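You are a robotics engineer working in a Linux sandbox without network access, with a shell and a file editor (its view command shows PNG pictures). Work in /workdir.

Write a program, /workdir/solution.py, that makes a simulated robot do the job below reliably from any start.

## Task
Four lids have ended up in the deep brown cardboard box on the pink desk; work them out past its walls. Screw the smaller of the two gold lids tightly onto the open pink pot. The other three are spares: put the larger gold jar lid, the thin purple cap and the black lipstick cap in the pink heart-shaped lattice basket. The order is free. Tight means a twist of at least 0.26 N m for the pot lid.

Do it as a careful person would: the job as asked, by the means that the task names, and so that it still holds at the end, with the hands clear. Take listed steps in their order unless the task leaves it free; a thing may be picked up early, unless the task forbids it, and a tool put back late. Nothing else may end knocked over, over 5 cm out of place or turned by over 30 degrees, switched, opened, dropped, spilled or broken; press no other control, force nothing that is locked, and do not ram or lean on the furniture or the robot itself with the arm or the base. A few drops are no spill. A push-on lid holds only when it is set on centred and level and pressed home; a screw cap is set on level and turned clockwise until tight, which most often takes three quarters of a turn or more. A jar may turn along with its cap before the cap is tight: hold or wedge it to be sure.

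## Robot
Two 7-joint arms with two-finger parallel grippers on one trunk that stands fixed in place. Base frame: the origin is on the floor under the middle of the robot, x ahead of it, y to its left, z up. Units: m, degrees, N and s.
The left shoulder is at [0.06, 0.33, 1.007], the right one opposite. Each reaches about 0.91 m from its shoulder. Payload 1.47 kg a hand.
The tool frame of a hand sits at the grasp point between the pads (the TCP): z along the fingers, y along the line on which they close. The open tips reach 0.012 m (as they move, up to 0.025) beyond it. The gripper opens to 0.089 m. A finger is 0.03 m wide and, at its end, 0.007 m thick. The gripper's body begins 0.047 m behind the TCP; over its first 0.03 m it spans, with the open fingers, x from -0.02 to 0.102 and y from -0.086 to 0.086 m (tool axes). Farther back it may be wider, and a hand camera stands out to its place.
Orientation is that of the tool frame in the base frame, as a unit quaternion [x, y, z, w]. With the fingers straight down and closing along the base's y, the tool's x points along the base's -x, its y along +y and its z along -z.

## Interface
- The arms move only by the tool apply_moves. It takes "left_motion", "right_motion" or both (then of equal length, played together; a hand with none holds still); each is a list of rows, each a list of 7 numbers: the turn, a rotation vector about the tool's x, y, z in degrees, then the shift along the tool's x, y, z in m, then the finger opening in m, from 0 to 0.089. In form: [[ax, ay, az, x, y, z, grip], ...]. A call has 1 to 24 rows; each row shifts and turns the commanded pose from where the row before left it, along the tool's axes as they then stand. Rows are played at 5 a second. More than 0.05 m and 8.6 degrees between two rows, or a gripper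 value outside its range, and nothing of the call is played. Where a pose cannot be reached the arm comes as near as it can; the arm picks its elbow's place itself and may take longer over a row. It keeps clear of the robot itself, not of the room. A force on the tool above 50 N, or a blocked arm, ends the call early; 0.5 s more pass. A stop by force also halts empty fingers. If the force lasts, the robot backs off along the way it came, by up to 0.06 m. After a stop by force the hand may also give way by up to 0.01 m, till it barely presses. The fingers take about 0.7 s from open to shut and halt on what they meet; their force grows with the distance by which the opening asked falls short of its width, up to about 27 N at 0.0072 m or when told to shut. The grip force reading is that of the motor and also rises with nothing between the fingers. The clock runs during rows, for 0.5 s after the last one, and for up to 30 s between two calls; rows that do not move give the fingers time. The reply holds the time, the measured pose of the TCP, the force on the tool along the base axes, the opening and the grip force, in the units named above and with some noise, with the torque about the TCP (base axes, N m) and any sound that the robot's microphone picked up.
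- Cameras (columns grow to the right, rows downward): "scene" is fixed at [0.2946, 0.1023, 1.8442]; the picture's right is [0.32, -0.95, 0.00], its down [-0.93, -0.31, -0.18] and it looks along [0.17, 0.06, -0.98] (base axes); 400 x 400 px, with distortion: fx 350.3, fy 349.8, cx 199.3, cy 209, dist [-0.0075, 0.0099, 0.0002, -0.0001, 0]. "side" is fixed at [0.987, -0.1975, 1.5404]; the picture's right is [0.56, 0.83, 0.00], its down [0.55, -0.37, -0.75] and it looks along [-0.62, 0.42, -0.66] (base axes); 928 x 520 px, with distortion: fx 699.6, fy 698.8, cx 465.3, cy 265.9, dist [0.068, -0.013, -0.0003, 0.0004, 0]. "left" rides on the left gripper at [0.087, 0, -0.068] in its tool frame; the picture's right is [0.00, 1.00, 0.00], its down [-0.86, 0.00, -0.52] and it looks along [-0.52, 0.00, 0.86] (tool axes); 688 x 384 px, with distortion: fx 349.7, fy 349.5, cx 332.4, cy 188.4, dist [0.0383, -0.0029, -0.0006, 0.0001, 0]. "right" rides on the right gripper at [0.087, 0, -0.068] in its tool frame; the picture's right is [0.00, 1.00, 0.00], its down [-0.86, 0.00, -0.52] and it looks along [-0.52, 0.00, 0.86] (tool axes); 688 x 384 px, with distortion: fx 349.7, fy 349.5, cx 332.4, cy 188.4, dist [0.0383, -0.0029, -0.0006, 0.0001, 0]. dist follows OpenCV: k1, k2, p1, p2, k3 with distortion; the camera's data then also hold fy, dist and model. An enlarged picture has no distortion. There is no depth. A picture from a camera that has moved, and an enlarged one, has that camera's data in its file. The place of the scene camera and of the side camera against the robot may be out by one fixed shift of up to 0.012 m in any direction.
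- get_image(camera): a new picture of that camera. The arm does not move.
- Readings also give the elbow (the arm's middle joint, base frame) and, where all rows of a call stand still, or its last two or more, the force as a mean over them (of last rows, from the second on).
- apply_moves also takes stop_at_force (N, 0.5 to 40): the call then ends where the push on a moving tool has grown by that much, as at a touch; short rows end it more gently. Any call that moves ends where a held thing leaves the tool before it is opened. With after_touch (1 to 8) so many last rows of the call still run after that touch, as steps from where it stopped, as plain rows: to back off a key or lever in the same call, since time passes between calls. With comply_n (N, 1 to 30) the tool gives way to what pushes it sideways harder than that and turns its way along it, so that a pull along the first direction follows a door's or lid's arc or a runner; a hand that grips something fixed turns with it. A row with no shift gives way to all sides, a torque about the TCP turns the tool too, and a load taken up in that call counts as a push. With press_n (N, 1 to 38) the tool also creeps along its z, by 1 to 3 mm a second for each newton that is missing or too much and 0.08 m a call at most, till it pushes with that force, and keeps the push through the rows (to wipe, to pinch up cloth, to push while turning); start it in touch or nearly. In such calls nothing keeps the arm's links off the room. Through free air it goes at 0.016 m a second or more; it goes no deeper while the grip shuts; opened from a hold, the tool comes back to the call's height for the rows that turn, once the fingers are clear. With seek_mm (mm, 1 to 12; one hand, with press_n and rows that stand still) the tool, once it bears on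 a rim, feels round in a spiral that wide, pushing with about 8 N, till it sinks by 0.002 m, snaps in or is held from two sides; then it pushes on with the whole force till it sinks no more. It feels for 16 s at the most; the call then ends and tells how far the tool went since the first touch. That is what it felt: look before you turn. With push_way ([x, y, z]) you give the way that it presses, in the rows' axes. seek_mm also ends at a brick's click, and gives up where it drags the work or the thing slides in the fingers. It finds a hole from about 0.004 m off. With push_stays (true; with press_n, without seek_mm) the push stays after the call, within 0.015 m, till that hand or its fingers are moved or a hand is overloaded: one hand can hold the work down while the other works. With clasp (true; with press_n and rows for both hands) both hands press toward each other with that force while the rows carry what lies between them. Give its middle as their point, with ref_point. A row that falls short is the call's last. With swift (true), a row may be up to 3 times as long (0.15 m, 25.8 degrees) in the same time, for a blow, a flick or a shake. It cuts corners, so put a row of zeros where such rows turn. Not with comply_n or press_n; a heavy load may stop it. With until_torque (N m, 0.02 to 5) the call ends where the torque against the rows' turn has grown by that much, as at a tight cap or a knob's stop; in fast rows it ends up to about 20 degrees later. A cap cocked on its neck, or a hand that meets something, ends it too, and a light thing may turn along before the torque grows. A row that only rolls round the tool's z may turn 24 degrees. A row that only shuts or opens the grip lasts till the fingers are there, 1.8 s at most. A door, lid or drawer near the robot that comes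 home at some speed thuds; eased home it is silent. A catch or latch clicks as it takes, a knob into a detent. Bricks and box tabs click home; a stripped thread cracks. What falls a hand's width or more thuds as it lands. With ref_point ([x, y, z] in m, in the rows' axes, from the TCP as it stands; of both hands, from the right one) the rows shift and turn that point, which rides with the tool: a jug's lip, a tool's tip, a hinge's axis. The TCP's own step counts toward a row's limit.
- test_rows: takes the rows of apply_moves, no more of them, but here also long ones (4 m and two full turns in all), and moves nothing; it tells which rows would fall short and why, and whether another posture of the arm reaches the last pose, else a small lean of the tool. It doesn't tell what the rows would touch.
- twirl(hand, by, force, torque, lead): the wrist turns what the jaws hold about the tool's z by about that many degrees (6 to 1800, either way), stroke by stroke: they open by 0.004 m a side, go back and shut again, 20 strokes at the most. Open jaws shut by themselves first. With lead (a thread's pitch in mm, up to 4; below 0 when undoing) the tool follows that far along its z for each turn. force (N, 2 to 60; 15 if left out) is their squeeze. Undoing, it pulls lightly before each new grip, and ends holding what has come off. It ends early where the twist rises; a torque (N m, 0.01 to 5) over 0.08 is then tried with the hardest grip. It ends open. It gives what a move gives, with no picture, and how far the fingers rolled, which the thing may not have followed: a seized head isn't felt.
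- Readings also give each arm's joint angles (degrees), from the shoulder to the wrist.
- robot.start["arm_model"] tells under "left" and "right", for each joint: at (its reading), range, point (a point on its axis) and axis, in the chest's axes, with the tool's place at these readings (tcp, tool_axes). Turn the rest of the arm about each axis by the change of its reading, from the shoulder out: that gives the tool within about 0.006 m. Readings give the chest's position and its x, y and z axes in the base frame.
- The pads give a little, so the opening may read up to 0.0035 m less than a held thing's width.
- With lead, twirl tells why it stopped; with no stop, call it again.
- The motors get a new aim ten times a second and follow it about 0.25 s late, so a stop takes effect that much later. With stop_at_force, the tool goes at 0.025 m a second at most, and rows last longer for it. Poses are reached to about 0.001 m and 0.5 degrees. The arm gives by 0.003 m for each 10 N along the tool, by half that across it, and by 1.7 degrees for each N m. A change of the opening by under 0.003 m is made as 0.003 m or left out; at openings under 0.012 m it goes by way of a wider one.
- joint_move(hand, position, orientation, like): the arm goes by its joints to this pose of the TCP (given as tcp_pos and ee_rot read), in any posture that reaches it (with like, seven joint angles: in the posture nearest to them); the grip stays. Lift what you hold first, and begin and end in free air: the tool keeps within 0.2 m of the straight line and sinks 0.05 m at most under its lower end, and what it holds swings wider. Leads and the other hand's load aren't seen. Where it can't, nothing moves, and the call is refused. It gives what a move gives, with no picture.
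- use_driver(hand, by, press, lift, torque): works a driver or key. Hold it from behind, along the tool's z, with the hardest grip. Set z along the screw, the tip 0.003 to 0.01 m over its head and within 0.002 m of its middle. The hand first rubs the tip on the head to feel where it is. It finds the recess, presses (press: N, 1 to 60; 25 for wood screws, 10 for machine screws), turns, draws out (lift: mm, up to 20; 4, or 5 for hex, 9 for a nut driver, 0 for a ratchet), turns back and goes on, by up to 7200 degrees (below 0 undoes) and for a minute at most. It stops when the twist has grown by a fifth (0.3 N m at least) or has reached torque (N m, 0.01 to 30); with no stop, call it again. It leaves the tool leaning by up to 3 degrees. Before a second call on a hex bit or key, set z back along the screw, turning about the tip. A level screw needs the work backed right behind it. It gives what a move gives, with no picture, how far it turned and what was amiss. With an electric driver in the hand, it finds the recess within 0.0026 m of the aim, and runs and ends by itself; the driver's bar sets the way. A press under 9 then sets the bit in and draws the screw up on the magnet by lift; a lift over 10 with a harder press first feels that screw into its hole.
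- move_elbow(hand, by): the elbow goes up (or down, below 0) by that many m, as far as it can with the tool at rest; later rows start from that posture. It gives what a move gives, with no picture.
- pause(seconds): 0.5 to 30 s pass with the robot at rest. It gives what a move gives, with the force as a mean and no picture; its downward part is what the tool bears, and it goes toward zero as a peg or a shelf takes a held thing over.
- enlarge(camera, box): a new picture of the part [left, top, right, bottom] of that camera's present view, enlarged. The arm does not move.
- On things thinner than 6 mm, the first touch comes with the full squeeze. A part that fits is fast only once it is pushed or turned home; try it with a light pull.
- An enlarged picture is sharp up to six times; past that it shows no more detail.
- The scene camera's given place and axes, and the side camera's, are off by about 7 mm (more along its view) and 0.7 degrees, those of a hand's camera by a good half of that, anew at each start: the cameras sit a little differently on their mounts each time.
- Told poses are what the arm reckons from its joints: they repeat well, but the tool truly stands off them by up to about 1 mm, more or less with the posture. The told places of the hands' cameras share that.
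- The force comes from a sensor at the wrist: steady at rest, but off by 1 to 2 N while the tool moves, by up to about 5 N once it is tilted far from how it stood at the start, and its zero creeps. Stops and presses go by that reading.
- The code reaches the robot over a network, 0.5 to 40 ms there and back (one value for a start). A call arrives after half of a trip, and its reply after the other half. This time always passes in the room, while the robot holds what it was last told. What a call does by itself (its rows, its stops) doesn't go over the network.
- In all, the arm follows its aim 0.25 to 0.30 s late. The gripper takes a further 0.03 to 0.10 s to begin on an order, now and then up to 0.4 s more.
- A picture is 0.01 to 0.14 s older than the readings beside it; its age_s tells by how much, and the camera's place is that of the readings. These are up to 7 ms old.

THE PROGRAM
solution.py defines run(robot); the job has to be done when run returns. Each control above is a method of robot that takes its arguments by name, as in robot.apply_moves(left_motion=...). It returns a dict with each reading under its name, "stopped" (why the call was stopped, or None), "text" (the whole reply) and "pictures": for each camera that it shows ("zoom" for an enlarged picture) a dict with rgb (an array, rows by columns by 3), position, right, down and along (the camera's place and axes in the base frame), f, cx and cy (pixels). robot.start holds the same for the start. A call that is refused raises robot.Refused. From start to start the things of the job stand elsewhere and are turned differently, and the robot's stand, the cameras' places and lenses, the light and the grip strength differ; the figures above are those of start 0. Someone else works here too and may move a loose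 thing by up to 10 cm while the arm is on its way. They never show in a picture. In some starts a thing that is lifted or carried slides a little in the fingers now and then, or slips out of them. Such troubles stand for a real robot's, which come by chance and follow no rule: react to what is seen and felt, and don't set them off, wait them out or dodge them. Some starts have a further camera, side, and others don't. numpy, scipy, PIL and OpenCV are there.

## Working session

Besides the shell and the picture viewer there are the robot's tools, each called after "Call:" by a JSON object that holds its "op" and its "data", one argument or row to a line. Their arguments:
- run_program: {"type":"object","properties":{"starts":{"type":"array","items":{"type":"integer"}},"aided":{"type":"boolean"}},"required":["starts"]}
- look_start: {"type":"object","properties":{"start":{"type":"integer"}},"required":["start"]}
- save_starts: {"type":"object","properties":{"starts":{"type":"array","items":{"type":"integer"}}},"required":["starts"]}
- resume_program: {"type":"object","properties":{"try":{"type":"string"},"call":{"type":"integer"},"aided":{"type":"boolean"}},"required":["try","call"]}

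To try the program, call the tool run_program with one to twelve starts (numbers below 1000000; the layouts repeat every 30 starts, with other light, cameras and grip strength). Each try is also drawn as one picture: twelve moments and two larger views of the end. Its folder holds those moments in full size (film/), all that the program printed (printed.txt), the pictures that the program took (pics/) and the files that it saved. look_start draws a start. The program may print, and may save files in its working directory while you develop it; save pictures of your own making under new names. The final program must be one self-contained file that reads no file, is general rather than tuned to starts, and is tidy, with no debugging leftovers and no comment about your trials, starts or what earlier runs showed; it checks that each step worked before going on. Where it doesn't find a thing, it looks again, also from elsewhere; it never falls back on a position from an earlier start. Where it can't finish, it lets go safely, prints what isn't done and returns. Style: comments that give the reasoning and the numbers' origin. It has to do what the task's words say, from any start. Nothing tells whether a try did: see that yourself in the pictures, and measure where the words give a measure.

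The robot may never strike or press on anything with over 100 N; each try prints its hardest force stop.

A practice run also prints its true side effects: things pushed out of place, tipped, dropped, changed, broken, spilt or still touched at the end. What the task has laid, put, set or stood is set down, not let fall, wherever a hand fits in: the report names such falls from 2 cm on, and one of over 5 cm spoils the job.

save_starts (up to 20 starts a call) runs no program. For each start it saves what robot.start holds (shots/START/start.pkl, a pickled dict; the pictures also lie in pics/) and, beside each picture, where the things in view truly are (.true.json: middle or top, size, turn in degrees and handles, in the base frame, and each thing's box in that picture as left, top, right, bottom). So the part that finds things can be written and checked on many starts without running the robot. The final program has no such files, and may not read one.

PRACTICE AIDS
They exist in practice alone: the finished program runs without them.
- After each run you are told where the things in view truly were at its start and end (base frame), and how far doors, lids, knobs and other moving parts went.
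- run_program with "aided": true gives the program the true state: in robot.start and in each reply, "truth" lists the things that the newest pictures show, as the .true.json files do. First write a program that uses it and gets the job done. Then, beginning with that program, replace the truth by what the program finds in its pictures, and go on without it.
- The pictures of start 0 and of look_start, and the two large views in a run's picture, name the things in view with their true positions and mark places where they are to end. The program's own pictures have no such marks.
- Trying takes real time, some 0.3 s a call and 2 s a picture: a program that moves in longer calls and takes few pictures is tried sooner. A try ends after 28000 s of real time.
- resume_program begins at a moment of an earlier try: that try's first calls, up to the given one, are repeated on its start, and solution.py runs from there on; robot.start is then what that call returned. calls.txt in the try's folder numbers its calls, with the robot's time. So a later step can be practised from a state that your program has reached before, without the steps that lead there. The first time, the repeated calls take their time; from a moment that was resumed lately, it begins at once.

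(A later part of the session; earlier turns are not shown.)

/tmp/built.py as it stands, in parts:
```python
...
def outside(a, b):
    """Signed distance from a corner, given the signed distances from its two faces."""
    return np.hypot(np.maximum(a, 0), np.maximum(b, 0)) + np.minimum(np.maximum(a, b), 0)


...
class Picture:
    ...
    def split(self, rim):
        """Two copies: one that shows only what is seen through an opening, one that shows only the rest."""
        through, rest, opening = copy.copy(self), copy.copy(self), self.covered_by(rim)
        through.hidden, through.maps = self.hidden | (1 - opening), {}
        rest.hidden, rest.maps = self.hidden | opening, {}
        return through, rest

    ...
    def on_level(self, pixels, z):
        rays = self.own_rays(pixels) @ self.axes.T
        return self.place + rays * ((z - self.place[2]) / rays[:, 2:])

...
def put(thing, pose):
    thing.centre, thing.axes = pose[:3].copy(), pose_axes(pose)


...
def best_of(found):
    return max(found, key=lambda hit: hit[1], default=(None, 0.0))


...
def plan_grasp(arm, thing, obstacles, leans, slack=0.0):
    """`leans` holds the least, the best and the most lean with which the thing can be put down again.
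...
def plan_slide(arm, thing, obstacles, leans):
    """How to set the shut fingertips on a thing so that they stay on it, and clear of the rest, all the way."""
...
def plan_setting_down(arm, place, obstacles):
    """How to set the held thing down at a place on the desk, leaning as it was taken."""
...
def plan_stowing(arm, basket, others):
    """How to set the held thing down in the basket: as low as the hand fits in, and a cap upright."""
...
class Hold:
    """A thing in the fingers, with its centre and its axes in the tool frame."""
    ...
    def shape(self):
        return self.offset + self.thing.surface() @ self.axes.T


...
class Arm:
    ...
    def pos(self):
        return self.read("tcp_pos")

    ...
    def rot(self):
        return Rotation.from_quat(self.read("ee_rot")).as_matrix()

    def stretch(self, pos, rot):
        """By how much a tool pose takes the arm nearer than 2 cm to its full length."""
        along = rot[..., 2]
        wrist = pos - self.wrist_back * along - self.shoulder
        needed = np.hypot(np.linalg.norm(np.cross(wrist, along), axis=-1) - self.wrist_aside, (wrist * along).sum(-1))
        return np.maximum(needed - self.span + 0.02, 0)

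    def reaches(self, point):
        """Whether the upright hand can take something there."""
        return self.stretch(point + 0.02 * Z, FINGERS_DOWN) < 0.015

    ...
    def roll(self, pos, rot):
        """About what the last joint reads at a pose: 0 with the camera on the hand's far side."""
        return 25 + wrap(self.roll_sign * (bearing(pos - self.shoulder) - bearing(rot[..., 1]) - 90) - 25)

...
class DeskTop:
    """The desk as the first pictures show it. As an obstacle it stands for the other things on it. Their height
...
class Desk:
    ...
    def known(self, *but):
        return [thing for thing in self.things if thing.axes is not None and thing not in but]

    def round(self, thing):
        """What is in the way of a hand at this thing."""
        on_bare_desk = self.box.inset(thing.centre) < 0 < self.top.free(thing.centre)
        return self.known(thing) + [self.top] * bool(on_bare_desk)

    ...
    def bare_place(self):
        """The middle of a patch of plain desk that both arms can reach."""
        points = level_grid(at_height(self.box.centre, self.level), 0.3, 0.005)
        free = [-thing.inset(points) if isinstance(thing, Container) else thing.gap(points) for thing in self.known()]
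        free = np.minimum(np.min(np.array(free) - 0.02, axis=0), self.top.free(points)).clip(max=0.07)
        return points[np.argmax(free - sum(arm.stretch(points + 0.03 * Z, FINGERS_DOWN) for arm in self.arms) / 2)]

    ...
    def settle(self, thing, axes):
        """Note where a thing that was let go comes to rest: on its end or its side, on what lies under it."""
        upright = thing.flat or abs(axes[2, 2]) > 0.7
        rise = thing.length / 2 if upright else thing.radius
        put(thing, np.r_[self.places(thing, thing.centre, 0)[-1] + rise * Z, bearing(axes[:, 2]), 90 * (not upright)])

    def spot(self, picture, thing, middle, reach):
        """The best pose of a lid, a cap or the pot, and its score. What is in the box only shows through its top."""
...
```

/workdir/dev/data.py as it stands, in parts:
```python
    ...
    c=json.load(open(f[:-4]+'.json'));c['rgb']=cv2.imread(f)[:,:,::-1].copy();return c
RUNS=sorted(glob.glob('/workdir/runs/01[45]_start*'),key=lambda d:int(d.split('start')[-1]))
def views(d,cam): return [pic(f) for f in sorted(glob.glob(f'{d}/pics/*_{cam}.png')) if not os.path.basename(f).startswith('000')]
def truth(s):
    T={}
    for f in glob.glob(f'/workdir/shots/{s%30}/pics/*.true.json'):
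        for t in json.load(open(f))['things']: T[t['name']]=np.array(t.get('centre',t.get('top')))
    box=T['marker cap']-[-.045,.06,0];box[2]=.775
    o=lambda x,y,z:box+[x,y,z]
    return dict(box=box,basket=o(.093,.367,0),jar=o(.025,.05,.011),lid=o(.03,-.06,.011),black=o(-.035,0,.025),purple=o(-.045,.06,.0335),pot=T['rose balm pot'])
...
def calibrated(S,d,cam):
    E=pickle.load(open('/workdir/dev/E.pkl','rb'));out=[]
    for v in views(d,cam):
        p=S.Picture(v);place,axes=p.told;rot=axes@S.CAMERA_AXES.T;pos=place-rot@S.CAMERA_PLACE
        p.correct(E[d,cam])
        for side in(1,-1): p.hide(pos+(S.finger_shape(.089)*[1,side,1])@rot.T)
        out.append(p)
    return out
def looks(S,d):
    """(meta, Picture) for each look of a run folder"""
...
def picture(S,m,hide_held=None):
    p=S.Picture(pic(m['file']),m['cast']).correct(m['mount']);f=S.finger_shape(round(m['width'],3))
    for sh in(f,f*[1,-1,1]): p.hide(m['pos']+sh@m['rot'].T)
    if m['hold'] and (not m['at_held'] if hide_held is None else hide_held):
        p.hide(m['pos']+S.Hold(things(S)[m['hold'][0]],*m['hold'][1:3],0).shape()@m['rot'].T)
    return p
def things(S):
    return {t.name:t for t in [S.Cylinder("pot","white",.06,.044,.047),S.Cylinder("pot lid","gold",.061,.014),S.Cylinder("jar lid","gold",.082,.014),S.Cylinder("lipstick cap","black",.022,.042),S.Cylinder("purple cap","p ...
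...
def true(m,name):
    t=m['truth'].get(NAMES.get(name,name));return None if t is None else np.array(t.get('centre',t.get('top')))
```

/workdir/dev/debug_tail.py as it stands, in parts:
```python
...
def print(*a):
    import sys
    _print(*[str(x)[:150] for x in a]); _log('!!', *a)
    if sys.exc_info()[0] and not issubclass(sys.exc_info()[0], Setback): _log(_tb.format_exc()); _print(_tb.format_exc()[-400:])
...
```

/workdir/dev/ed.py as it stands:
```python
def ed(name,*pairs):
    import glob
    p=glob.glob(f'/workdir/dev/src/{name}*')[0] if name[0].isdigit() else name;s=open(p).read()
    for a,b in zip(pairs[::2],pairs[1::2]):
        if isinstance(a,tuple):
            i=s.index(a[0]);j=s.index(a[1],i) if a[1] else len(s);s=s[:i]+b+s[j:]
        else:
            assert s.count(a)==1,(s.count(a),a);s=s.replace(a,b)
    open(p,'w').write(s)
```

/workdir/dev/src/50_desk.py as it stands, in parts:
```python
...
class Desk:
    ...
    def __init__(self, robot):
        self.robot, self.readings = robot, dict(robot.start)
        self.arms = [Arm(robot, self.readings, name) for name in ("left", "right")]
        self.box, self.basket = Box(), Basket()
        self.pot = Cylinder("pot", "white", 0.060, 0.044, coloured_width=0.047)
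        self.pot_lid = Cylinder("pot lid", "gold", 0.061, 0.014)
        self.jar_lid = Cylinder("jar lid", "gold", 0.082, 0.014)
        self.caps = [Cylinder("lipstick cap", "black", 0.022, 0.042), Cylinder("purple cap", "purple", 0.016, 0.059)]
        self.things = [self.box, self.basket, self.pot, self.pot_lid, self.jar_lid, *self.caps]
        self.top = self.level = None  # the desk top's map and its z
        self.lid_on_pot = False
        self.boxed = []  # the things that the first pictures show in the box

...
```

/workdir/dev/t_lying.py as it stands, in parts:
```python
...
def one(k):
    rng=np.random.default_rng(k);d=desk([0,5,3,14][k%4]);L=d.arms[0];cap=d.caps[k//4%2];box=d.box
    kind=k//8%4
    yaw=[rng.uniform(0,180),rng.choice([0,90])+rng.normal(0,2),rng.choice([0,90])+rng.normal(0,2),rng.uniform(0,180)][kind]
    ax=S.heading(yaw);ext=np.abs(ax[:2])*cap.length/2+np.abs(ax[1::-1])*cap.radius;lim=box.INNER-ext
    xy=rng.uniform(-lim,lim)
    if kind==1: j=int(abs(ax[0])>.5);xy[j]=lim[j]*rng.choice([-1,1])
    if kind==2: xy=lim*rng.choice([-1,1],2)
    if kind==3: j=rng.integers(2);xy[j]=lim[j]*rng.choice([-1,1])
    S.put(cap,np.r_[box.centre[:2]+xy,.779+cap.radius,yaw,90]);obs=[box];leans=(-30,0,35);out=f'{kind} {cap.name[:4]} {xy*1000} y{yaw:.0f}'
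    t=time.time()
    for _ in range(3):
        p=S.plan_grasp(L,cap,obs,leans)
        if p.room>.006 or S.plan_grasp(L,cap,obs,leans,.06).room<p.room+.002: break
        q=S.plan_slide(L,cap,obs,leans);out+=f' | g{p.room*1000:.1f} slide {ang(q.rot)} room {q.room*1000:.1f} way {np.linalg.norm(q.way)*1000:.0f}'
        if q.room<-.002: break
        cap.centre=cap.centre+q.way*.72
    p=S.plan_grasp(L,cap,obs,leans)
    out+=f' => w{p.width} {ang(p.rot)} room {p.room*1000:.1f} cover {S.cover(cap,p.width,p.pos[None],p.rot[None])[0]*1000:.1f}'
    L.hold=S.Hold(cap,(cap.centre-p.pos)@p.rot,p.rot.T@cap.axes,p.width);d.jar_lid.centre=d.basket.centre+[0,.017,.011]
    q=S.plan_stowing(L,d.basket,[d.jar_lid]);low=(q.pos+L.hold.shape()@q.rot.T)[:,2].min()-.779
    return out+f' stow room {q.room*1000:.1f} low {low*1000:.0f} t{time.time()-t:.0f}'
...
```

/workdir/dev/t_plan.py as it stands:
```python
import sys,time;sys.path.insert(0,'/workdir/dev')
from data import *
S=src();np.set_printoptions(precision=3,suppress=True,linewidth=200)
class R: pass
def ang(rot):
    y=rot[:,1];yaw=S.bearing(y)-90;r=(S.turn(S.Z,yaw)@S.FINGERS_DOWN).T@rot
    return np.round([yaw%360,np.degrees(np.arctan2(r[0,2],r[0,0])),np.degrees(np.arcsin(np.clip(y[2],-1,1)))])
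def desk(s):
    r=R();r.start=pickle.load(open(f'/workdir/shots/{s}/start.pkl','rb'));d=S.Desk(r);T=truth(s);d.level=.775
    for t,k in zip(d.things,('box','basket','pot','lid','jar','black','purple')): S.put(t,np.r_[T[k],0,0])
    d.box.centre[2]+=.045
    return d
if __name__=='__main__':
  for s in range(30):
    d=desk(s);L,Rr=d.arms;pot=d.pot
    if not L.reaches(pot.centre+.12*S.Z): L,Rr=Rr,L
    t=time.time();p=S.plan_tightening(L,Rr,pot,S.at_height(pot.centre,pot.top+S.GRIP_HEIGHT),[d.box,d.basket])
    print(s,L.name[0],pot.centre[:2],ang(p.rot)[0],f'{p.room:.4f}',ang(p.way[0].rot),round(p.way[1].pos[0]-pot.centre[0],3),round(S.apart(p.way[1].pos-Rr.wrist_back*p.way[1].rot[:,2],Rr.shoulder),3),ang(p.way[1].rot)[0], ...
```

```bash
cd /workdir/dev; python3 - <<'EOF'
import sys;sys.path.insert(0,'/workdir/dev')
from ed import ed
ed('15','''FULL_OPENING = 0.089
''','''class Walls:
    """A container as an obstacle to work at a place: all that lies beyond its walls from there counts as solid."""

    def __init__(self, container, place):
        self.container, self.top, self.inside = container, container.top, container.inset(place) > 0

    def gap(self, points):
        inset = self.container.inset(points)
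        return outside(inset if self.inside else -inset - self.container.WALL, points[..., 2] - self.top)


FULL_OPENING = 0.089
''','''    INNER = np.array([0.086, 0.116])
''','''    INNER, WALL = np.array([0.086, 0.116]), 0.004
''','''    INNER = np.array([0.042, 0.0725])
''','''    INNER, WALL = np.array([0.042, 0.0725]), 0.007
''','np.abs(self.inset(points) + self.FLOOR / 2) - self.FLOOR / 2','np.abs(self.inset(points) + self.WALL / 2) - self.WALL / 2')
ed('30',('    there = (thing.centre + way)','def plan_grasp'),'''    return 0.02 * np.linalg.norm(way, axis=1) + np.maximum(0.008 - gap, 0) + 5 * np.maximum(-0.002 - gap, 0)


''','the distance, things that it would brush, walls that it would cross.','the distance, and what it would brush or run into.',
'''def opening_for(''','''def worth(gap):
    """The last 3 mm of room count five times."""
    return gap - 4 * np.maximum(0.003 - gap, 0)


def opening_for(''',
'cost += 2 * np.maximum(0.004 - cover','cost += 10 * np.maximum(0.004 - cover',
'return gap(width, pos + way, rot) - cost','return worth(gap(width, pos + way, rot)) - cost',
'return (gap(pos, rot) - 0.0002 * (np','return (worth(gap(pos, rot)) - 0.0002 * (np',
'''        least = np.minimum(gap(pos, rot), 0.003)
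        return least - 4 * np.maximum(0.002 - least, 0) - 0.1''','''        return worth(np.minimum(gap(pos, rot), 0.003)) - 0.1''',
'SLACK = 0.06 ','SLACK = 0.05 ')
ed('50','''        return self.known(thing) + [self.top] * bool(on_bare_desk)''','''        others = [Walls(other, thing.centre) if isinstance(other, Container) else other for other in self.known(thing)]
        return others + [self.top] * bool(on_bare_desk)''')
EOF
sed -i 's/obs=\[box\]/obs=[S.Walls(box,cap.centre)]/; s/leans,.06)/leans,S.SLACK)/' t_lying.py; OMP_NUM_THREADS=1 python3 t_lying.py | cut -c1-190
```

```text
0 lips [ 29. -58.] y47 => w0.042 [137.   7.   0.] room 12.0 cover 4.1 stow room 3.0 low 17 t1
0 lips [-11.  62.] y92 | g3.2 slide [182.   0.  -9.] room 12.0 way 48 => w0.042 [182.   4.   0.] room 12.0 cover 7.4 stow room 3.0 low 15 t3
0 lips [-20.  48.] y80 | g0.1 slide [170.  -0.   0.] room 12.0 way 32 => w0.042 [170.   0.   0.] room 12.0 cover 10.6 stow room 3.1 low 17 t3
0 lips [-66.  -9.] y61 | g-1.2 slide [151.  -9.   0.] room 5.5 way 69 => w0.042 [151.  -4.   0.] room 12.0 cover 4.1 stow room 3.2 low 15 t3
0 lips [-8. -4.] y15 => w0.022 [195.   3.   0.] room 12.0 cover 7.9 stow room 3.2 low 15 t1
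0 lips [37. 80.] y1 | g-14.9 slide [ 91.  -0. -16.] room 11.7 way 52 => w0.042 [91. -0.  0.] room 11.1 cover 13.5 stow room 3.0 low 17 t3
0 lips [56. 20.] y115 => w0.042 [205.  12.   0.] room 10.4 cover 4.0 stow room 3.0 low 14 t1
0 lips [59. 90.] y29 | g-12.7 slide [119.   0. -21.] room 4.2 way 69 | g3.0 slide [119.  -3.  -0.] room 12.0 way 22 => w0.042 [119.   0.   0.] room 12.0 cover 13.5 stow room 3.1 low 17 t5
0 purp [ 45. -60.] y90 | g-15.6 slide [180.   1.  -0.] room 12.0 way 53 => w0.059 [ 0. -0.  0.] room 12.0 cover 9.0 stow room 3.1 low 1 t3
0 purp [ 50. -85.] y113 | g-11.0 slide [201.   3.  24.] room 12.0 way 69 | g3.6 slide [203.   1.   0.] room 12.0 way 69 => w0.016 [113.  -0.   0.] room 12.0 cover 5.0 stow room 3.0 low 9 t5
0 purp [-13. -17.] y145 => w0.016 [145.   0.   0.] room 12.0 cover 5.0 stow room 3.0 low 15 t1
0 purp [-14.  62.] y170 | g-1.9 slide [260.   0.  -0.] room 12.0 way 19 => w0.059 [80.  0.  0.] room 5.2 cover 9.0 stow room 3.1 low 1 t3
0 purp [-25.  31.] y97 | g5.5 slide [187.  -0.  -0.] room 12.0 way 10 => w0.059 [187.   0.   0.] room 12.0 cover 9.0 stow room 3.5 low 2 t3
0 purp [-6. 84.] y127 | g4.9 slide [219.  15.  -8.] room 12.0 way 46 => w0.016 [127.   2.   0.] room 10.5 cover 5.0 stow room 3.2 low 13 t3
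0 purp [-71.  58.] y87 | g-12.7 slide [177.  -7.  -0.] room 7.2 way 42 => w0.059 [177.  -7.   0.] room 7.8 cover 4.0 stow room 3.0 low 5 t3
0 purp [1. 7.] y33 => w0.016 [213.   3.   0.] room 12.0 cover 4.9 stow room 3.0 low 17 t1
1 lips [  55. -104.] y-2 | g-24.6 slide [ 90.   6. -18.] room 5.4 way 69 => w0.042 [88.  6.  0.] room 6.0 cover 4.2 stow room 3.1 low 15 t3
1 lips [ -14. -104.] y-3 | g-2.4 slide [87.  1. -0.] room 5.0 way 13 => w0.042 [87.  7.  0.] room 4.9 cover 4.1 stow room 3.0 low 17 t4
1 lips [ -36. -105.] y-1 | g-14.9 slide [89.  2. -0.] room 4.3 way 45 => w0.042 [89.  6.  0.] room 5.1 cover 4.0 stow room 3.0 low 17 t3
1 lips [ -47. -104.] y-2 | g-20.7 slide [86.  9. 14.] room 4.0 way 61 => w0.042 [88.  6.  0.] room 4.4 cover 4.0 stow room 3.4 low 17 t3
1 lips [ 74. -81.] y92 | g-23.6 slide [181.   5.  17.] room 5.3 way 69 => w0.042 [182.   7.   0.] room 7.6 cover 4.0 stow room 3.1 low 17 t3
1 lips [74. 49.] y92 | g-7.3 slide [181.   1.   0.] room 4.9 way 19 => w0.042 [182.   6.   0.] room 5.3 cover 4.0 stow room 3.0 low 8 t3
1 lips [74. 68.] y87 | g-15.4 slide [180.  15. -12.] room 3.3 way 69 => w0.042 [177.   7.   0.] room 8.1 cover 4.0 stow room 3.1 low 15 t3
1 lips [75.  2.] y90 => w0.042 [180.  11.   0.] room 5.8 cover 4.0 stow room 3.2 low 16 t2
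1 purp [-47. 108.] y-1 | g-24.8 slide [272.   8. -17.] room 2.3 way 64 => w0.059 [89. -6.  0.] room 3.9 cover 4.1 stow room 3.1 low 10 t3
1 purp [-76.  45.] y87 | g-5.3 slide [177.  -7.  -0.] room 3.0 way 16 => w0.059 [177.  -7.   0.] room 2.3 cover 4.0 stow room 3.0 low 6 t4
1 purp [-76. -52.] y86 | g-10.7 slide [176.  -5.   1.] room 3.0 way 69 => w0.059 [176.  -7.   0.] room 6.0 cover 4.1 stow room 3.4 low 6 t3
1 purp [-77.  38.] y87 | g-1.2 slide [177.  -7.   0.] room 3.0 way 9 => w0.059 [177.  -7.   0.] room 2.7 cover 4.0 stow room 3.4 low 6 t3
1 purp [-78. -58.] y91 | g-13.4 slide [181.  -4.  -0.] room 1.8 way 44 => w0.059 [181.  -7.   0.] room 3.2 cover 4.0 stow room 3.3 low 5 t3
1 purp [77. 20.] y92 => w0.059 [182.   8.   0.] room 3.3 cover 4.0 stow room 3.1 low 2 t2
1 purp [77. 29.] y91 => w0.059 [181.   7.   0.] room 3.3 cover 4.1 stow room 3.8 low 0 t1
1 purp [78. 51.] y90 | g-9.6 slide [180.   8.   0.] room 2.1 way 28 => w0.059 [180.   7.   0.] room 3.5 cover 4.0 stow room 3.2 low 1 t3
2 lips [ 65. 104.] y-3 | g-29.1 slide [ 83. -12. -21.] room 3.0 way 69 | g-2.9 slide [87. -2.  0.] room 3.1 way 8 => w0.042 [87. -7.  0.] room 2.9 cover 4.0 stow room 3.0 low 16 t5
2 lips [-65. 104.] y2 | g-29.1 slide [ 96. -12.  22.] room 3.3 way 69 | g-3.1 slide [92. -1.  0.] room 3.4 way 8 => w0.042 [272.   6.   0.] room 3.1 cover 4.0 stow room 3.3 low 17 t5
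2 lips [-65. 104.] y3 | g-29.0 slide [276.  10. -19.] room 2.1 way 69 | g-2.9 slide [93. -1. -0.] room 3.0 way 8 => w0.042 [93. -7.  0.] room 3.0 cover 4.0 stow room 3.1 low 16 t6
2 lips [-74.  94.] y87 | g-28.6 slide [174. -10. -17.] room 1.4 way 69 | g-1.6 slide [177.  -2.  -0.] room 3.0 way 7 => w0.042 [177.  -7.   0.] room 2.3 cover 4.1 stow room 3.0 low 16 t5
2 lips [-74.  94.] y93 | g-29.6 slide [180.  -6. -29.] room 5.3 way 69 | g-3.9 slide [183.  -2.  -0.] room 7.6 way 69 => w0.042 [183.  -7.   0.] room 10.2 cover 4.0 stow room 3.0 low 17 t5
2 lips [-75.  95.] y89 | g-29.6 slide [174. -11. -23.] room 4.1 way 69 | g-3.4 slide [179.  -1.  -0.] room 3.9 way 16 => w0.042 [179.  -6.   0.] room 4.4 cover 4.0 stow room 3.0 low 15 t5
2 lips [74. 94.] y87 | g-29.6 slide [180.   6. -29.] room 5.5 way 69 | g-3.9 slide [177.   2.  -0.] room 7.6 way 69 => w0.042 [177.   7.   0.] room 10.2 cover 4.0 stow room 3.0 low 17 t5
2 lips [74. 95.] y88 | g-29.6 slide [181.   7. -29.] room 5.5 way 69 | g-3.9 slide [178.   2.   0.] room 7.1 way 69 => w0.042 [178.   6.   0.] room 9.3 cover 4.0 stow room 3.0 low 17 t5
2 purp [ 56. 108.] y1 | g-28.4 slide [268.   7.  18.] room 1.6 way 69 | g-1.5 slide [91. -5. -0.] room 2.8 way 8 => w0.059 [91. -7.  0.] room 4.1 cover 4.1 stow room 3.0 low 5 t5
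2 purp [ 76. -86.] y93 | g-33.7 slide [179.  11.  21.] room 4.1 way 69 | g-2.7 slide [183.  15.   2.] room 6.8 way 69 => w0.059 [183.   8.   0.] room 8.8 cover 4.0 stow room 3.5 low 1 t5
2 purp [-56. 107.] y-1 | g-28.4 slide [91. -6. 18.] room 1.8 way 69 | g-1.6 slide [89. -6.  0.] room 3.5 way 9 => w0.059 [89. -7.  0.] room 4.6 cover 4.0 stow room 3.0 low 5 t5
2 purp [-76. -86.] y85 | g-28.4 slide [177.  -5.  18.] room 4.2 way 69 | g-2.2 slide [175.  -8.   0.] room 7.1 way 69 => w0.059 [175.  -7.   0.] room 10.7 cover 4.0 stow room 3.4 low 6 t5
2 purp [-76. -86.] y93 | g-28.4 slide [190. -16.  24.] room 0.5 way 69 => w0.059 [183.  -8.   0.] room -0.1 cover 4.0 stow room 3.3 low 5 t4
2 purp [-77.  86.] y88 | g-28.4 slide [176.  -9. -15.] room 0.5 way 69 => w0.059 [178. -11.   0.] room -0.3 cover 4.0 stow room 3.2 low 9 t4
2 purp [-77.  86.] y93 | g-28.4 slide [181.  -5. -18.] room 3.5 way 69 | g-1.9 slide [183.  -7.   0.] room 5.2 way 69 => w0.059 [183.  -7.   0.] room 8.1 cover 4.0 stow room 3.4 low 6 t5
2 purp [-78. -86.] y90 | g-28.4 slide [183.  -9.  20.] room 2.1 way 69 | g-1.4 slide [180.  -5.   0.] room 2.3 way 8 => w0.059 [180.  -7.   0.] room 3.9 cover 4.0 stow room 3.1 low 5 t6
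3 lips [  37. -101.] y168 | g-14.9 slide [ 78.   3. -11.] room 6.2 way 58 => w0.042 [78.  9.  0.] room 11.4 cover 4.0 stow room 3.1 low 15 t3
3 lips [  6. -95.] y146 | g-3.8 slide [57. 15. -3.] room 10.6 way 47 => w0.042 [56. 12.  0.] room 12.0 cover 4.0 stow room 3.1 low 14 t3
3 lips [ 69. -13.] y71 | g1.7 slide [161.  15.  -0.] room 11.4 way 41 => w0.042 [161.  12.   0.] room 10.5 cover 4.0 stow room 3.4 low 15 t3
3 lips [-40. 105.] y0 | g-17.2 slide [92. -7. 11.] room 4.6 way 48 => w0.042 [90. -6.  0.] room 5.6 cover 4.1 stow room 3.0 low 16 t4
3 lips [-42.  95.] y34 => w0.042 [124. -20.   0.] room -3.0 cover 4.0 stow room 3.0 low 16 t2
3 lips [-62. -38.] y152 | g0.6 slide [241.  -4. -18.] room 5.4 way 69 => w0.042 [242. -14.   0.] room 12.0 cover 4.0 stow room 3.1 low 14 t3
3 lips [-71.  70.] y102 | g-15.7 slide [191.  -2. -12.] room 5.7 way 69 => w0.042 [192.  -9.   0.] room 11.9 cover 4.9 stow room 3.1 low 14 t3
3 lips [-72.  20.] y98 | g4.0 slide [188.  -3.   1.] room 6.4 way 69 => w0.042 [188.  -8.   0.] room 10.8 cover 4.2 stow room 3.2 low 14 t3
3 purp [ 43. -91.] y141 | g-2.9 slide [231.  -0.  18.] room 8.9 way 69 => w0.016 [141.   3.   0.] room 12.0 cover 4.5 stow room 3.1 low 5 t3
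3 purp [ 6. 96.] y155 | g-3.3 slide [247.  15.  -6.] room 11.2 way 19 => w0.059 [245.  10.   0.] room 2.0 cover 4.0 stow room 4.1 low 0 t4
3 purp [-56. -21.] y23 => w0.016 [203.  -0.   0.] room 12.0 cover 5.0 stow room 3.4 low 17 t1
3 purp [-57. -24.] y36 | g2.2 slide [126.   1.  22.] room 10.5 way 60 => w0.016 [216.  -0.   0.] room 12.0 cover 5.0 stow room 3.0 low 14 t3
3 purp [-59. -87.] y122 | g-18.8 slide [32. 15.  1.] room 0.2 way 21 => w0.059 [212. -10.   0.] room -12.0 cover 4.0 stow room 3.3 low 5 t4
3 purp [53. 87.] y125 | g-17.3 slide [215.  15.  -0.] room 0.5 way 23 => w0.059 [215.  11.   0.] room -9.8 cover 3.8 stow room 4.0 low 0 t4
3 purp [56. 78.] y9 | g-16.9 slide [ 99.  -0. -20.] room 2.8 way 69 | g0.9 slide [99. -0. -0.] room 12.0 way 9 => w0.059 [99. -0.  0.] room 5.1 cover 9.0 stow room 3.1 low 0 t6
3 purp [72. 85.] y78 | g-27.4 slide [174.  16. -22.] room 3.1 way 69 | g-2.4 slide [168.  11.  -0.] room 12.0 way 35 => w0.059 [168.   5.   0.] room 12.0 cover 4.4 stow room 5.0 low 5 t5
```

```bash
cd /workdir/dev; cat > t_std.py <<'EOF'
import sys;sys.path.insert(0,'/workdir/dev')
from t_plan import *
from multiprocessing import Pool
def get(d,arm,t,leans,out):
    for _ in range(3):
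        p=S.plan_grasp(arm,t,d.round(t),leans)
        if p.room>.006 or not t.low or S.plan_grasp(arm,t,d.round(t),leans,S.SLACK).room<p.room+.002: break
        q=S.plan_slide(arm,t,d.round(t),leans);out.append(f'slide{ang(q.rot)} r{q.room*1e3:.0f} {np.round(q.way[:2]*1e3)}');t.centre=t.centre+.72*q.way
    p=S.plan_grasp(arm,t,d.round(t),leans);out.append(f'{arm.name[0]}{ang(p.rot)} r{p.room*1e3:.0f} s{arm.stretch(p.pos,p.rot)*1e3:.0f}')
    arm.hold=S.Hold(t,(t.centre-p.pos)@p.rot,p.rot.T@t.axes,p.width,(p.pos,p.rot));t.axes=None
def one(s):
    d=desk(s);L,Rr=d.arms;dd=[r for r in RUNS if r.endswith('start%d'%s)][0]
    d.top=S.DeskTop(calibrated(S,dd,'right')+calibrated(S,dd,'left'),d.box);lines=[]
    back=np.degrees(L.stretch(d.basket.centre+.08*S.Z,S.FINGERS_DOWN)/L.wrist_back)
    for t in (d.jar_lid,*d.caps):
        out=[f'{s} {t.name[:4]}']
        if not L.reaches(t.centre):
            get(d,Rr,t,(0,0,35) if t.flat else (-30,0,35),out);q=S.plan_setting_down(Rr,d.bare_place(),d.known());out.append(f'down {q.pos[:2]}')
            t.centre=q.pos+q.rot@Rr.hold.offset;d.settle(t,q.rot@Rr.hold.axes)
        get(d,L,t,np.array([-2,0,8])+32 if t.flat else (-30,-back,35),out)
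        q=S.plan_stowing(L,d.basket,d.known(d.basket));low=(q.pos+L.hold.shape()@q.rot.T)[:,2].min()-.779
        out.append(f'stow{ang(q.rot)} r{q.room*1e3:.1f} s{L.stretch(q.pos,q.rot)*1e3:.0f} J{L.roll(q.pos,q.rot):.0f} low{low*1e3:.0f} tilt{np.degrees(np.arccos((q.rot@L.hold.axes)[2,2])):.0f}')
        t.centre=q.pos+q.rot@L.hold.offset;d.settle(t,q.rot@L.hold.axes);lines.append(' '.join(out))
    out=[f'{s} potl'];get(d,Rr,d.pot_lid,(0,0,0),out);lines.append(' '.join(out))
    return '\n'.join(lines)
if __name__=='__main__':
    with Pool(2) as P: print('\n'.join(P.map(one,[0,3,5,6,1,2,14,10])))
EOF
OMP_NUM_THREADS=1 python3 t_std.py
```

```text
0 jar  slide[184.   0.   0.] r12 [ 14. -20.] l[202.  30.   0.] r10 s0 stow[359.   0.  11.] r3.0 s0 J172 low19 tilt32
0 lips l[171.  -0.   0.] r12 s0 stow[359.  -2.  -3.] r4.0 s0 J177 low0 tilt4
0 purp l[196.   0.   0.] r12 s0 stow[348.   9.  -2.] r4.1 s0 J166 low0 tilt9
0 potl slide[270.   0.   0.] r12 [-28.  25.] r[314.   0.   0.] r12 s0
3 jar  slide[178.   0.   0.] r12 [ 14. -20.] l[202.  30.   0.] r10 s0 stow[359.   0.  11.] r3.0 s0 J172 low19 tilt32
3 lips l[199.  -0.   0.] r12 s0 stow[360.  -2.  -3.] r3.1 s0 J178 low0 tilt4
3 purp l[203.   0.   0.] r12 s0 stow[349.   9.  -1.] r5.1 s0 J167 low0 tilt10
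3 potl slide[270.   0.   0.] r12 [-35.  19.] r[308.   0.   0.] r12 s0
5 jar  slide[177.   1.   0.] r12 [ 15. -22.] l[202.  30.   0.] r10 s0 stow[ 0. -0.  8.] r3.0 s0 J183 low21 tilt32
5 lips l[194.   0.   0.] r12 s0 stow[352.  -7.  -7.] r3.4 s0 J179 low0 tilt10
5 purp l[183.   0.   0.] r12 s0 stow[345.   3.  -5.] r6.0 s0 J172 low4 tilt6
5 potl slide[182.   0.   0.] r12 [-37.  13.] r[235.   0.   0.] r12 s0
6 jar  slide[179.   0.   0.] r12 [ 14. -20.] l[202.  30.   0.] r10 s0 stow[359.   1.  12.] r3.2 s0 J182 low15 tilt32
6 lips l[202.  -0.   0.] r12 s0 stow[346.  -9.  -3.] r4.0 s0 J173 low-0 tilt9
6 purp l[193.   0.   0.] r12 s0 stow[351.   8.  -6.] r5.5 s0 J178 low0 tilt10
6 potl slide[270.   0.   0.] r12 [-31.  23.] r[312.   0.   0.] r12 s0
1 jar  slide[184.   0.   0.] r12 [ 14. -20.] l[202.  30.   0.] r10 s0 stow[ 1. -1.  8.] r3.0 s0 J180 low24 tilt32
1 lips l[189.  -0.   0.] r12 s0 stow[351.  -7.  -9.] r5.5 s0 J173 low0 tilt11
1 purp l[203.   0.   0.] r12 s0 stow[346.   5.  -7.] r4.0 s0 J168 low0 tilt9
1 potl slide[270.   0.   0.] r12 [-30.  23.] r[312.   0.   0.] r12 s0
2 jar  slide[180.   0.   0.] r12 [ 14. -20.] l[202.  30.   0.] r10 s0 stow[ 1. -0.  7.] r3.1 s0 J179 low15 tilt31
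2 lips l[157.   0.   0.] r12 s0 stow[357.  -2.  -4.] r3.5 s0 J180 low0 tilt5
2 purp l[163.  -0.   0.] r12 s0 stow[350.  13.  -6.] r3.0 s0 J172 low-0 tilt14
2 potl slide[270.   0.   0.] r12 [-30.  25.] r[314.   0.   0.] r12 s0
14 jar  slide[180.   0.   0.] r12 [ 14. -20.] l[202.  30.   0.] r10 s0 stow[358.   1.   9.] r3.1 s0 J172 low28 tilt31
14 lips l[185.  -0.   0.] r12 s0 stow[354.   1.  -4.] r3.0 s0 J172 low0 tilt4
14 purp l[188.  -0.   0.] r12 s0 stow[345.   0.   0.] r3.1 s0 J158 low17 tilt0
14 potl slide[180.   0.   0.] r12 [-30.  24.] r[314.   0.   0.] r12 s0
10 jar  slide[112.   0.   0.] r12 [ -5. -27.] r[212.  12.   0.] r11 s0 down [ 0.568 -0.035] l[182.  32.   0.] r6 s0 stow[353. -19.  -8.] r-1.8 s0 J183 low0 tilt51
10 lips r[175.  -0.   0.] r12 s0 down [ 0.56 -0.04] l[ 33. -16.   0.] r12 s0 stow[348. -19.  -2.] r3.0 s0 J180 low17 tilt4
10 purp r[170.   0.   0.] r12 s0 down [ 0.56 -0.04] l[217. -16.   0.] r12 s0 stow[351. -17.  -0.] r3.3 s1 J179 low17 tilt1
10 potl slide[180.   0.   0.] r12 [-41.  11.] r[239.   0.   0.] r12 s0
```

```bash
cd /workdir/dev; cat > t_see.py <<'EOF'
import sys,time;sys.path.insert(0,'/workdir/dev')
from t_plan import *
from multiprocessing import Pool
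def one(dd):
    s=int(dd.split('start')[-1]);L=looks(S,dd);d=desk(s%30);later={m['arm']:m for m in L};out=[]
    first=[m for m in L if not np.any(m['mount'])];rest=[m for m in L if np.any(m['mount']) and m['file']]
    views=[picture(S,dict(m,mount=later[m['arm']]['mount'],cast=later[m['arm']]['cast'])) for m in first]
    d.box.centre,d.box.axes=rest[0]['things']['box'];d.level=rest[0]['level']
    for t in d.things[1:]: t.centre=t.axes=None
    t0=time.process_time();d.top=S.DeskTop(views,d.box);T=truth(s);line=f'{dd[-11:]} survey'
    for t,k in zip((d.jar_lid,d.pot_lid,*d.caps,d.pot),('jar','lid','black','purple','pot')):
        pose,score=S.best_of([d.spot(p,t,d.box.centre,.4 if t is d.pot else .12) for p in views]);S.put(t,pose);d.boxed.append(t)
        line+=f' {k} {score:.2f} {np.linalg.norm(pose[:3]-T[k])*1e3:.0f}'
    out.append(line+f' cpu {time.process_time()-t0:.0f}')
    for m in rest:
        p=picture(S,m);d.level=m['level'];d.lid_on_pot=m['lid_on_pot']
        for t in d.things: t.centre,t.axes=m['things'][t.name]
        mid=p.on_level([p.middle],d.level)[0]
        for t in (d.jar_lid,d.pot_lid,*d.caps):
            if m['hold'] and m['hold'][0]==t.name: continue
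            keep=t.axes;t.axes=None;pose,score=d.spot(p,t,mid,.3);t.axes=keep;c=true(m,t.name)
            if score>.5 and (c is None or np.linalg.norm(pose[:3]-c)>.005): out.append(f"   #{m['n']} {t.name} {score:.2f} {pose} true {c}")
    return '\n'.join(out)
if __name__=='__main__':
    D=[d for a in sys.argv[1:] for d in sorted(glob.glob('/workdir/runs/'+a))]
    with Pool(2) as P: print('\n'.join(P.map(one,D,1)))
EOF
time OMP_NUM_THREADS=1 python3 t_see.py '021_start0' '021_start10' '021_start20' '021_start9' '020_start19' '020_start5'
```

```text
/021_start0 survey jar 0.72 1 lid 0.80 1 black 0.88 1 purple 0.98 2 pot 0.74 1 cpu 7
   #52 pot lid 0.70 [ 0.6   -0.04   0.785  0.     0.   ] true None
   #55 lipstick cap 0.79 [ 0.801  0.235  0.785 96.75  90.   ] true [0.535 0.02  0.8  ]
   #74 lipstick cap 0.52 [ 0.543  0.242  0.787 42.375 90.   ] true [0.535 0.02  0.8  ]
   #74 purple cap 0.78 [  0.507   0.087   0.788 158.25   90.   ] true [0.525 0.08  0.808]
   #83 lipstick cap 0.80 [  0.801   0.235   0.786 100.125  90.   ] true [0.535 0.02  0.8  ]
   #92 lipstick cap 0.60 [  0.803   0.223   0.786 114.75   90.   ] true [0.535 0.02  0.8  ]
   #115 pot lid 0.79 [ 0.602 -0.04   0.786  0.     0.   ] true None
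   #115 lipstick cap 0.53 [ 0.556 -0.067  0.79  29.25  90.   ] true [ 0.549 -0.079  0.79 ]
   #118 lipstick cap 0.70 [  0.455   0.222   0.786 150.     90.   ] true [ 0.549 -0.079  0.79 ]
   #121 lipstick cap 0.56 [ 0.536  0.237  0.786  3.75  90.   ] true [ 0.549 -0.079  0.79 ]
   #121 purple cap 0.99 [  0.529   0.066   0.787 102.     90.   ] true [0.525 0.08  0.808]
   #127 lipstick cap 0.55 [ 0.359  0.372  0.786 83.25  90.   ] true [ 0.549 -0.079  0.79 ]
   #138 lipstick cap 0.53 [ 0.542  0.235  0.786 31.125 90.   ] true [ 0.549 -0.079  0.79 ]
   #141 lipstick cap 0.53 [ 0.36   0.369  0.786 85.875 90.   ] true [ 0.549 -0.079  0.79 ]
   #151 lipstick cap 0.66 [ 0.486  0.234  0.786  3.    90.   ] true [ 0.549 -0.079  0.79 ]
   #170 lipstick cap 0.50 [ 0.812  0.386  0.786 18.375 90.   ] true [ 0.549 -0.079  0.79 ]
   #178 purple cap 0.56 [  0.386  -0.19    0.783 142.875  90.   ] true [0.662 0.352 0.808]
   #191 purple cap 0.68 [ 0.374 -0.185  0.784 -5.625 90.   ] true [0.662 0.352 0.808]
   #218 purple cap 0.55 [ 0.362 -0.155  0.784 88.875 90.   ] true [0.662 0.352 0.808]
021_start10 survey jar 0.81 1 lid 0.82 3 black 0.90 1 purple 0.96 24 pot 0.77 1 cpu 7
   #52 pot lid 0.70 [ 0.75  -0.241  0.785  0.     0.   ] true None
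   #52 purple cap 0.94 [ 0.667 -0.126  0.786 60.    90.   ] true [ 0.675 -0.12   0.808]
   #55 lipstick cap 0.63 [  0.924   0.194   0.785 112.5    90.   ] true [ 0.685 -0.18   0.8  ]
   #94 lipstick cap 0.59 [ 0.622  0.031  0.786 17.625 90.   ] true [ 0.685 -0.18   0.8  ]
   #94 purple cap 0.81 [  0.679  -0.124   0.787 144.375  90.   ] true [ 0.675 -0.12   0.808]
   #97 lipstick cap 0.53 [ 0.679  0.032  0.786  3.75  90.   ] true [ 0.685 -0.18   0.8  ]
   #97 purple cap 0.65 [ 0.501 -0.261  0.783 94.5   90.   ] true [ 0.675 -0.12   0.808]
   #111 lipstick cap 0.55 [  0.612   0.031   0.786 157.125  90.   ] true [ 0.685 -0.18   0.8  ]
   #111 purple cap 0.95 [  0.682  -0.126   0.787 143.25   90.   ] true [ 0.675 -0.12   0.808]
   #114 lipstick cap 0.55 [ 0.672  0.031  0.786  2.625 90.   ] true [ 0.685 -0.18   0.8  ]
   #114 purple cap 0.67 [ 0.502 -0.263  0.783 94.125 90.   ] true [ 0.675 -0.12   0.808]
   #124 lipstick cap 0.67 [ 0.953  0.033  0.786 98.25  90.   ] true [ 0.685 -0.18   0.8  ]
   #133 jar lid 0.77 [0.643 0.093 0.782 0.    0.   ] true [0.65  0.096 0.808]
   #133 lipstick cap 0.53 [  0.663   0.036   0.786 136.5    90.   ] true [ 0.685 -0.18   0.8  ]
   #133 purple cap 0.98 [ 0.668 -0.151  0.787 76.5   90.   ] true [ 0.675 -0.12   0.808]
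   #136 jar lid 0.64 [0.651 0.097 0.782 0.    0.   ] true [0.65  0.096 0.808]
   #136 lipstick cap 0.65 [ 0.687 -0.194  0.79  99.    90.   ] true [ 0.685 -0.18   0.8  ]
   #136 purple cap 0.99 [ 0.677 -0.134  0.787 98.25  90.   ] true [ 0.675 -0.12   0.808]
   #142 jar lid 0.64 [0.65  0.097 0.782 0.    0.   ] true [0.65  0.096 0.808]
   #142 lipstick cap 0.67 [ 0.687 -0.196  0.79  99.    90.   ] true [ 0.685 -0.18   0.8  ]
   #142 purple cap 0.99 [ 0.676 -0.135  0.787 96.75  90.   ] true [ 0.675 -0.12   0.808]
   #156 purple cap 0.91 [  0.658  -0.101   0.787 133.5    90.   ] true [ 0.675 -0.12   0.808]
   #173 jar lid 0.66 [0.657 0.108 0.782 0.    0.   ] true [0.65  0.096 0.808]
   #173 purple cap 0.87 [  0.68   -0.123   0.787 143.625  90.   ] true [ 0.675 -0.12   0.808]
   #196 lipstick cap 0.83 [ 0.948  0.035  0.786 97.125 90.   ] true [0.833 0.213 0.8  ]
   #201 jar lid 0.74 [0.647 0.118 0.782 0.    0.   ] true [0.65  0.096 0.808]
   #201 lipstick cap 0.59 [ 0.622  0.03   0.786 19.875 90.   ] true [0.833 0.213 0.8  ]
   #204 jar lid 0.53 [0.638 0.156 0.782 0.    0.   ] true [0.65  0.096 0.808]
   #204 lipstick cap 0.55 [ 0.515 -0.131  0.786 88.125 90.   ] true [0.833 0.213 0.8  ]
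   #204 purple cap 0.88 [  0.66   -0.101   0.787 130.125  90.   ] true [ 0.675 -0.12   0.808]
   #211 jar lid 0.75 [0.646 0.118 0.782 0.    0.   ] true [0.65  0.096 0.808]
   #211 lipstick cap 0.52 [ 0.682  0.03   0.786  3.375 90.   ] true [0.833 0.213 0.8  ]
   #214 lipstick cap 0.65 [ 0.682  0.035  0.786  2.25  90.   ] true [0.833 0.213 0.8  ]
   #231 jar lid 0.67 [0.657 0.108 0.782 0.    0.   ] true [0.65  0.096 0.808]
   #231 lipstick cap 0.57 [  0.612   0.03    0.786 157.5    90.   ] true [0.833 0.213 0.8  ]
   #234 lipstick cap 0.70 [ 0.619  0.034  0.786  0.375 90.   ] true [0.833 0.213 0.8  ]
   #249 jar lid 0.68 [0.657 0.108 0.782 0.    0.   ] true [0.65  0.096 0.808]
   #249 lipstick cap 0.62 [ 0.62   0.027  0.786  0.75  90.   ] true [0.833 0.213 0.8  ]
   #252 lipstick cap 0.71 [ 0.619  0.033  0.786  5.625 90.   ] true [0.833 0.213 0.8  ]
   #261 lipstick cap 0.59 [ 1.069 -0.014  0.786 12.75  90.   ] true [0.833 0.213 0.8  ]
   #273 lipstick cap 0.55 [ 0.524 -0.223  0.786 36.75  90.   ] true [0.833 0.213 0.8  ]
   #283 lipstick cap 0.62 [ 0.621  0.034  0.786 16.5   90.   ] true [0.833 0.213 0.8  ]
   #286 purple cap 0.50 [ 0.72  -0.404  0.783 73.125 90.   ] true [0.814 0.176 0.808]
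   #295 lipstick cap 0.53 [ 0.527 -0.383  0.786 -0.75  90.   ] true [0.833 0.213 0.8  ]
   #314 jar lid 0.57 [ 0.533 -0.177  0.782  0.     0.   ] true [0.65  0.096 0.808]
   #314 purple cap 0.80 [  0.518  -0.366   0.783 109.875  90.   ] true [0.814 0.176 0.808]
021_start20 survey jar 0.79 2 lid 0.80 2 black 0.86 2 purple 0.98 2 pot 0.78 2 cpu 7
   #50 lipstick cap 0.67 [ 0.479  0.239  0.788  5.25  90.   ] true [0.485 0.02  0.8  ]
   #53 purple cap 0.54 [0.534 0.042 0.824 0.    0.   ] true [0.475 0.08  0.808]
   #63 lipstick cap 0.54 [ 0.43   0.238  0.786  1.875 90.   ] true [0.485 0.02  0.8  ]
   #92 jar lid 0.58 [0.357 0.011 0.782 0.    0.   ] true [0.545 0.07  0.786]
   #151 purple cap 0.66 [  0.303  -0.1     0.783 117.375  90.   ] true [0.475 0.08  0.808]
/021_start9 survey jar 0.76 2 lid 0.78 3 black 0.89 2 purple 0.99 3 pot 0.77 3 cpu 6
   #53 lipstick cap 0.52 [  0.472   0.024   0.788 157.5    90.   ] true [0.485 0.02  0.8  ]
   #53 purple cap 0.56 [ 0.539 -0.193  0.781  1.875 90.   ] true [0.475 0.08  0.808]
   #66 purple cap 0.52 [  0.388  -0.192   0.783 144.     90.   ] true [0.475 0.08  0.808]
   #75 purple cap 0.59 [ 0.364 -0.185  0.783 -7.125 90.   ] true [0.475 0.08  0.808]
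   #92 jar lid 0.52 [ 0.356 -0.035  0.782  0.     0.   ] true [0.545 0.07  0.786]
   #92 purple cap 0.64 [  0.311  -0.165   0.783 115.875  90.   ] true [0.475 0.08  0.808]
020_start19 survey jar 0.77 3 lid 0.76 3 black 0.88 3 purple 0.95 3 pot 0.74 3 cpu 7
   #54 pot lid 0.69 [ 0.649 -0.04   0.783  0.     0.   ] true None
   #54 lipstick cap 0.55 [ 0.59   0.241  0.783 49.125 90.   ] true [0.585 0.02  0.8  ]
   #57 purple cap 0.92 [  0.576   0.072   0.784 107.25   90.   ] true [0.575 0.08  0.808]
   #68 purple cap 0.80 [  0.565   0.101   0.784 120.     90.   ] true [0.575 0.08  0.808]
   #79 pot lid 0.55 [ 0.649 -0.043  0.783  0.     0.   ] true None
   #79 lipstick cap 0.82 [ 0.848  0.236  0.783 96.75  90.   ] true [0.585 0.02  0.8  ]
   #79 purple cap 0.93 [ 0.563  0.055  0.784 55.875 90.   ] true [0.575 0.08  0.808]
   #82 lipstick cap 0.64 [  0.823   0.393   0.783 111.75   90.   ] true [0.585 0.02  0.8  ]
   #101 lipstick cap 0.53 [ 0.592  0.238  0.786 27.75  90.   ] true [0.585 0.02  0.8  ]
   #101 purple cap 0.86 [  0.556   0.083   0.787 168.375  90.   ] true [0.575 0.08  0.808]
   #110 lipstick cap 0.75 [  0.85    0.236   0.786 100.5    90.   ] true [0.585 0.02  0.8  ]
   #119 lipstick cap 0.57 [  0.831   0.377   0.786 102.     90.   ] true [0.585 0.02  0.8  ]
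   #143 lipstick cap 0.56 [ 0.59   0.238  0.786 49.125 90.   ] true [0.705 0.345 0.8  ]
   #149 lipstick cap 0.58 [ 0.589  0.238  0.786 22.5   90.   ] true [0.705 0.345 0.8  ]
   #158 pot lid 0.51 [0.703 0.395 0.832 0.    0.   ] true None
   #158 lipstick cap 0.74 [ 0.85   0.236  0.786 97.5   90.   ] true [0.705 0.345 0.8  ]
   #161 pot lid 0.53 [0.717 0.401 0.832 0.    0.   ] true None
   #165 lipstick cap 0.74 [ 0.85   0.236  0.786 98.25  90.   ] true [0.705 0.345 0.8  ]
   #175 lipstick cap 0.59 [ 0.84   0.385  0.786 -7.875 90.   ] true [0.705 0.345 0.8  ]
   #180 lipstick cap 0.62 [ 0.582  0.234  0.786  0.375 90.   ] true [0.705 0.345 0.8  ]
   #183 purple cap 0.51 [  0.418  -0.112   0.783 101.625  90.   ] true [0.736 0.353 0.808]
   #193 lipstick cap 0.64 [ 0.582  0.232  0.786  3.375 90.   ] true [0.705 0.345 0.8  ]
   #223 purple cap 0.52 [ 0.4   -0.001  0.783 96.    90.   ] true [0.736 0.353 0.808]
/020_start5 survey jar 0.75 1 lid 0.81 1 black 0.88 1 purple 0.98 1 pot 0.80 2 cpu 6
   #53 pot lid 0.66 [ 0.652 -0.141  0.787  0.     0.   ] true None
   #56 lipstick cap 0.76 [ 0.85   0.134  0.787 97.125 90.   ] true [ 0.585 -0.08   0.8  ]
   #75 lipstick cap 0.53 [  0.562  -0.019   0.79  167.25   90.   ] true [ 0.585 -0.08   0.8  ]
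   #75 purple cap 0.65 [  0.554  -0.018   0.787 168.75   90.   ] true [ 0.575 -0.02   0.808]
   #85 lipstick cap 0.72 [  0.853   0.133   0.785 101.625  90.   ] true [ 0.585 -0.08   0.8  ]
   #89 lipstick cap 0.62 [  0.824   0.293   0.785 112.125  90.   ] true [ 0.585 -0.08   0.8  ]
   #92 lipstick cap 0.61 [ 0.856  0.154  0.785  3.75  90.   ] true [ 0.585 -0.08   0.8  ]
   #98 pot lid 0.69 [ 0.651 -0.142  0.785  0.     0.   ] true None
   #101 purple cap 0.92 [  0.578  -0.03    0.786 106.125  90.   ] true [ 0.575 -0.02   0.808]
   #104 lipstick cap 0.78 [ 0.851  0.133  0.785 97.875 90.   ] true [ 0.585 -0.08   0.8  ]
   #112 purple cap 0.88 [  0.559  -0.013   0.786 156.75   90.   ] true [ 0.575 -0.02   0.808]
   #115 purple cap 0.72 [  0.556   0.015   0.786 111.375  90.   ] true [ 0.575 -0.02   0.808]
   #118 purple cap 0.75 [ 0.579  0.002  0.786 80.25  90.   ] true [ 0.575 -0.02   0.808]
   #126 lipstick cap 0.85 [ 0.847  0.135  0.785 98.25  90.   ] true [ 0.585 -0.08   0.8  ]
   #129 lipstick cap 0.76 [ 0.851  0.134  0.785 97.5   90.   ] true [ 0.585 -0.08   0.8  ]
   #132 pot lid 0.85 [ 0.652 -0.143  0.785  0.     0.   ] true None
   #143 purple cap 0.53 [  0.569  -0.018   0.786 125.625  90.   ] true [ 0.575 -0.02   0.808]
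real	0m53.617s
user	1m35.929s
sys	0m6.805s
```

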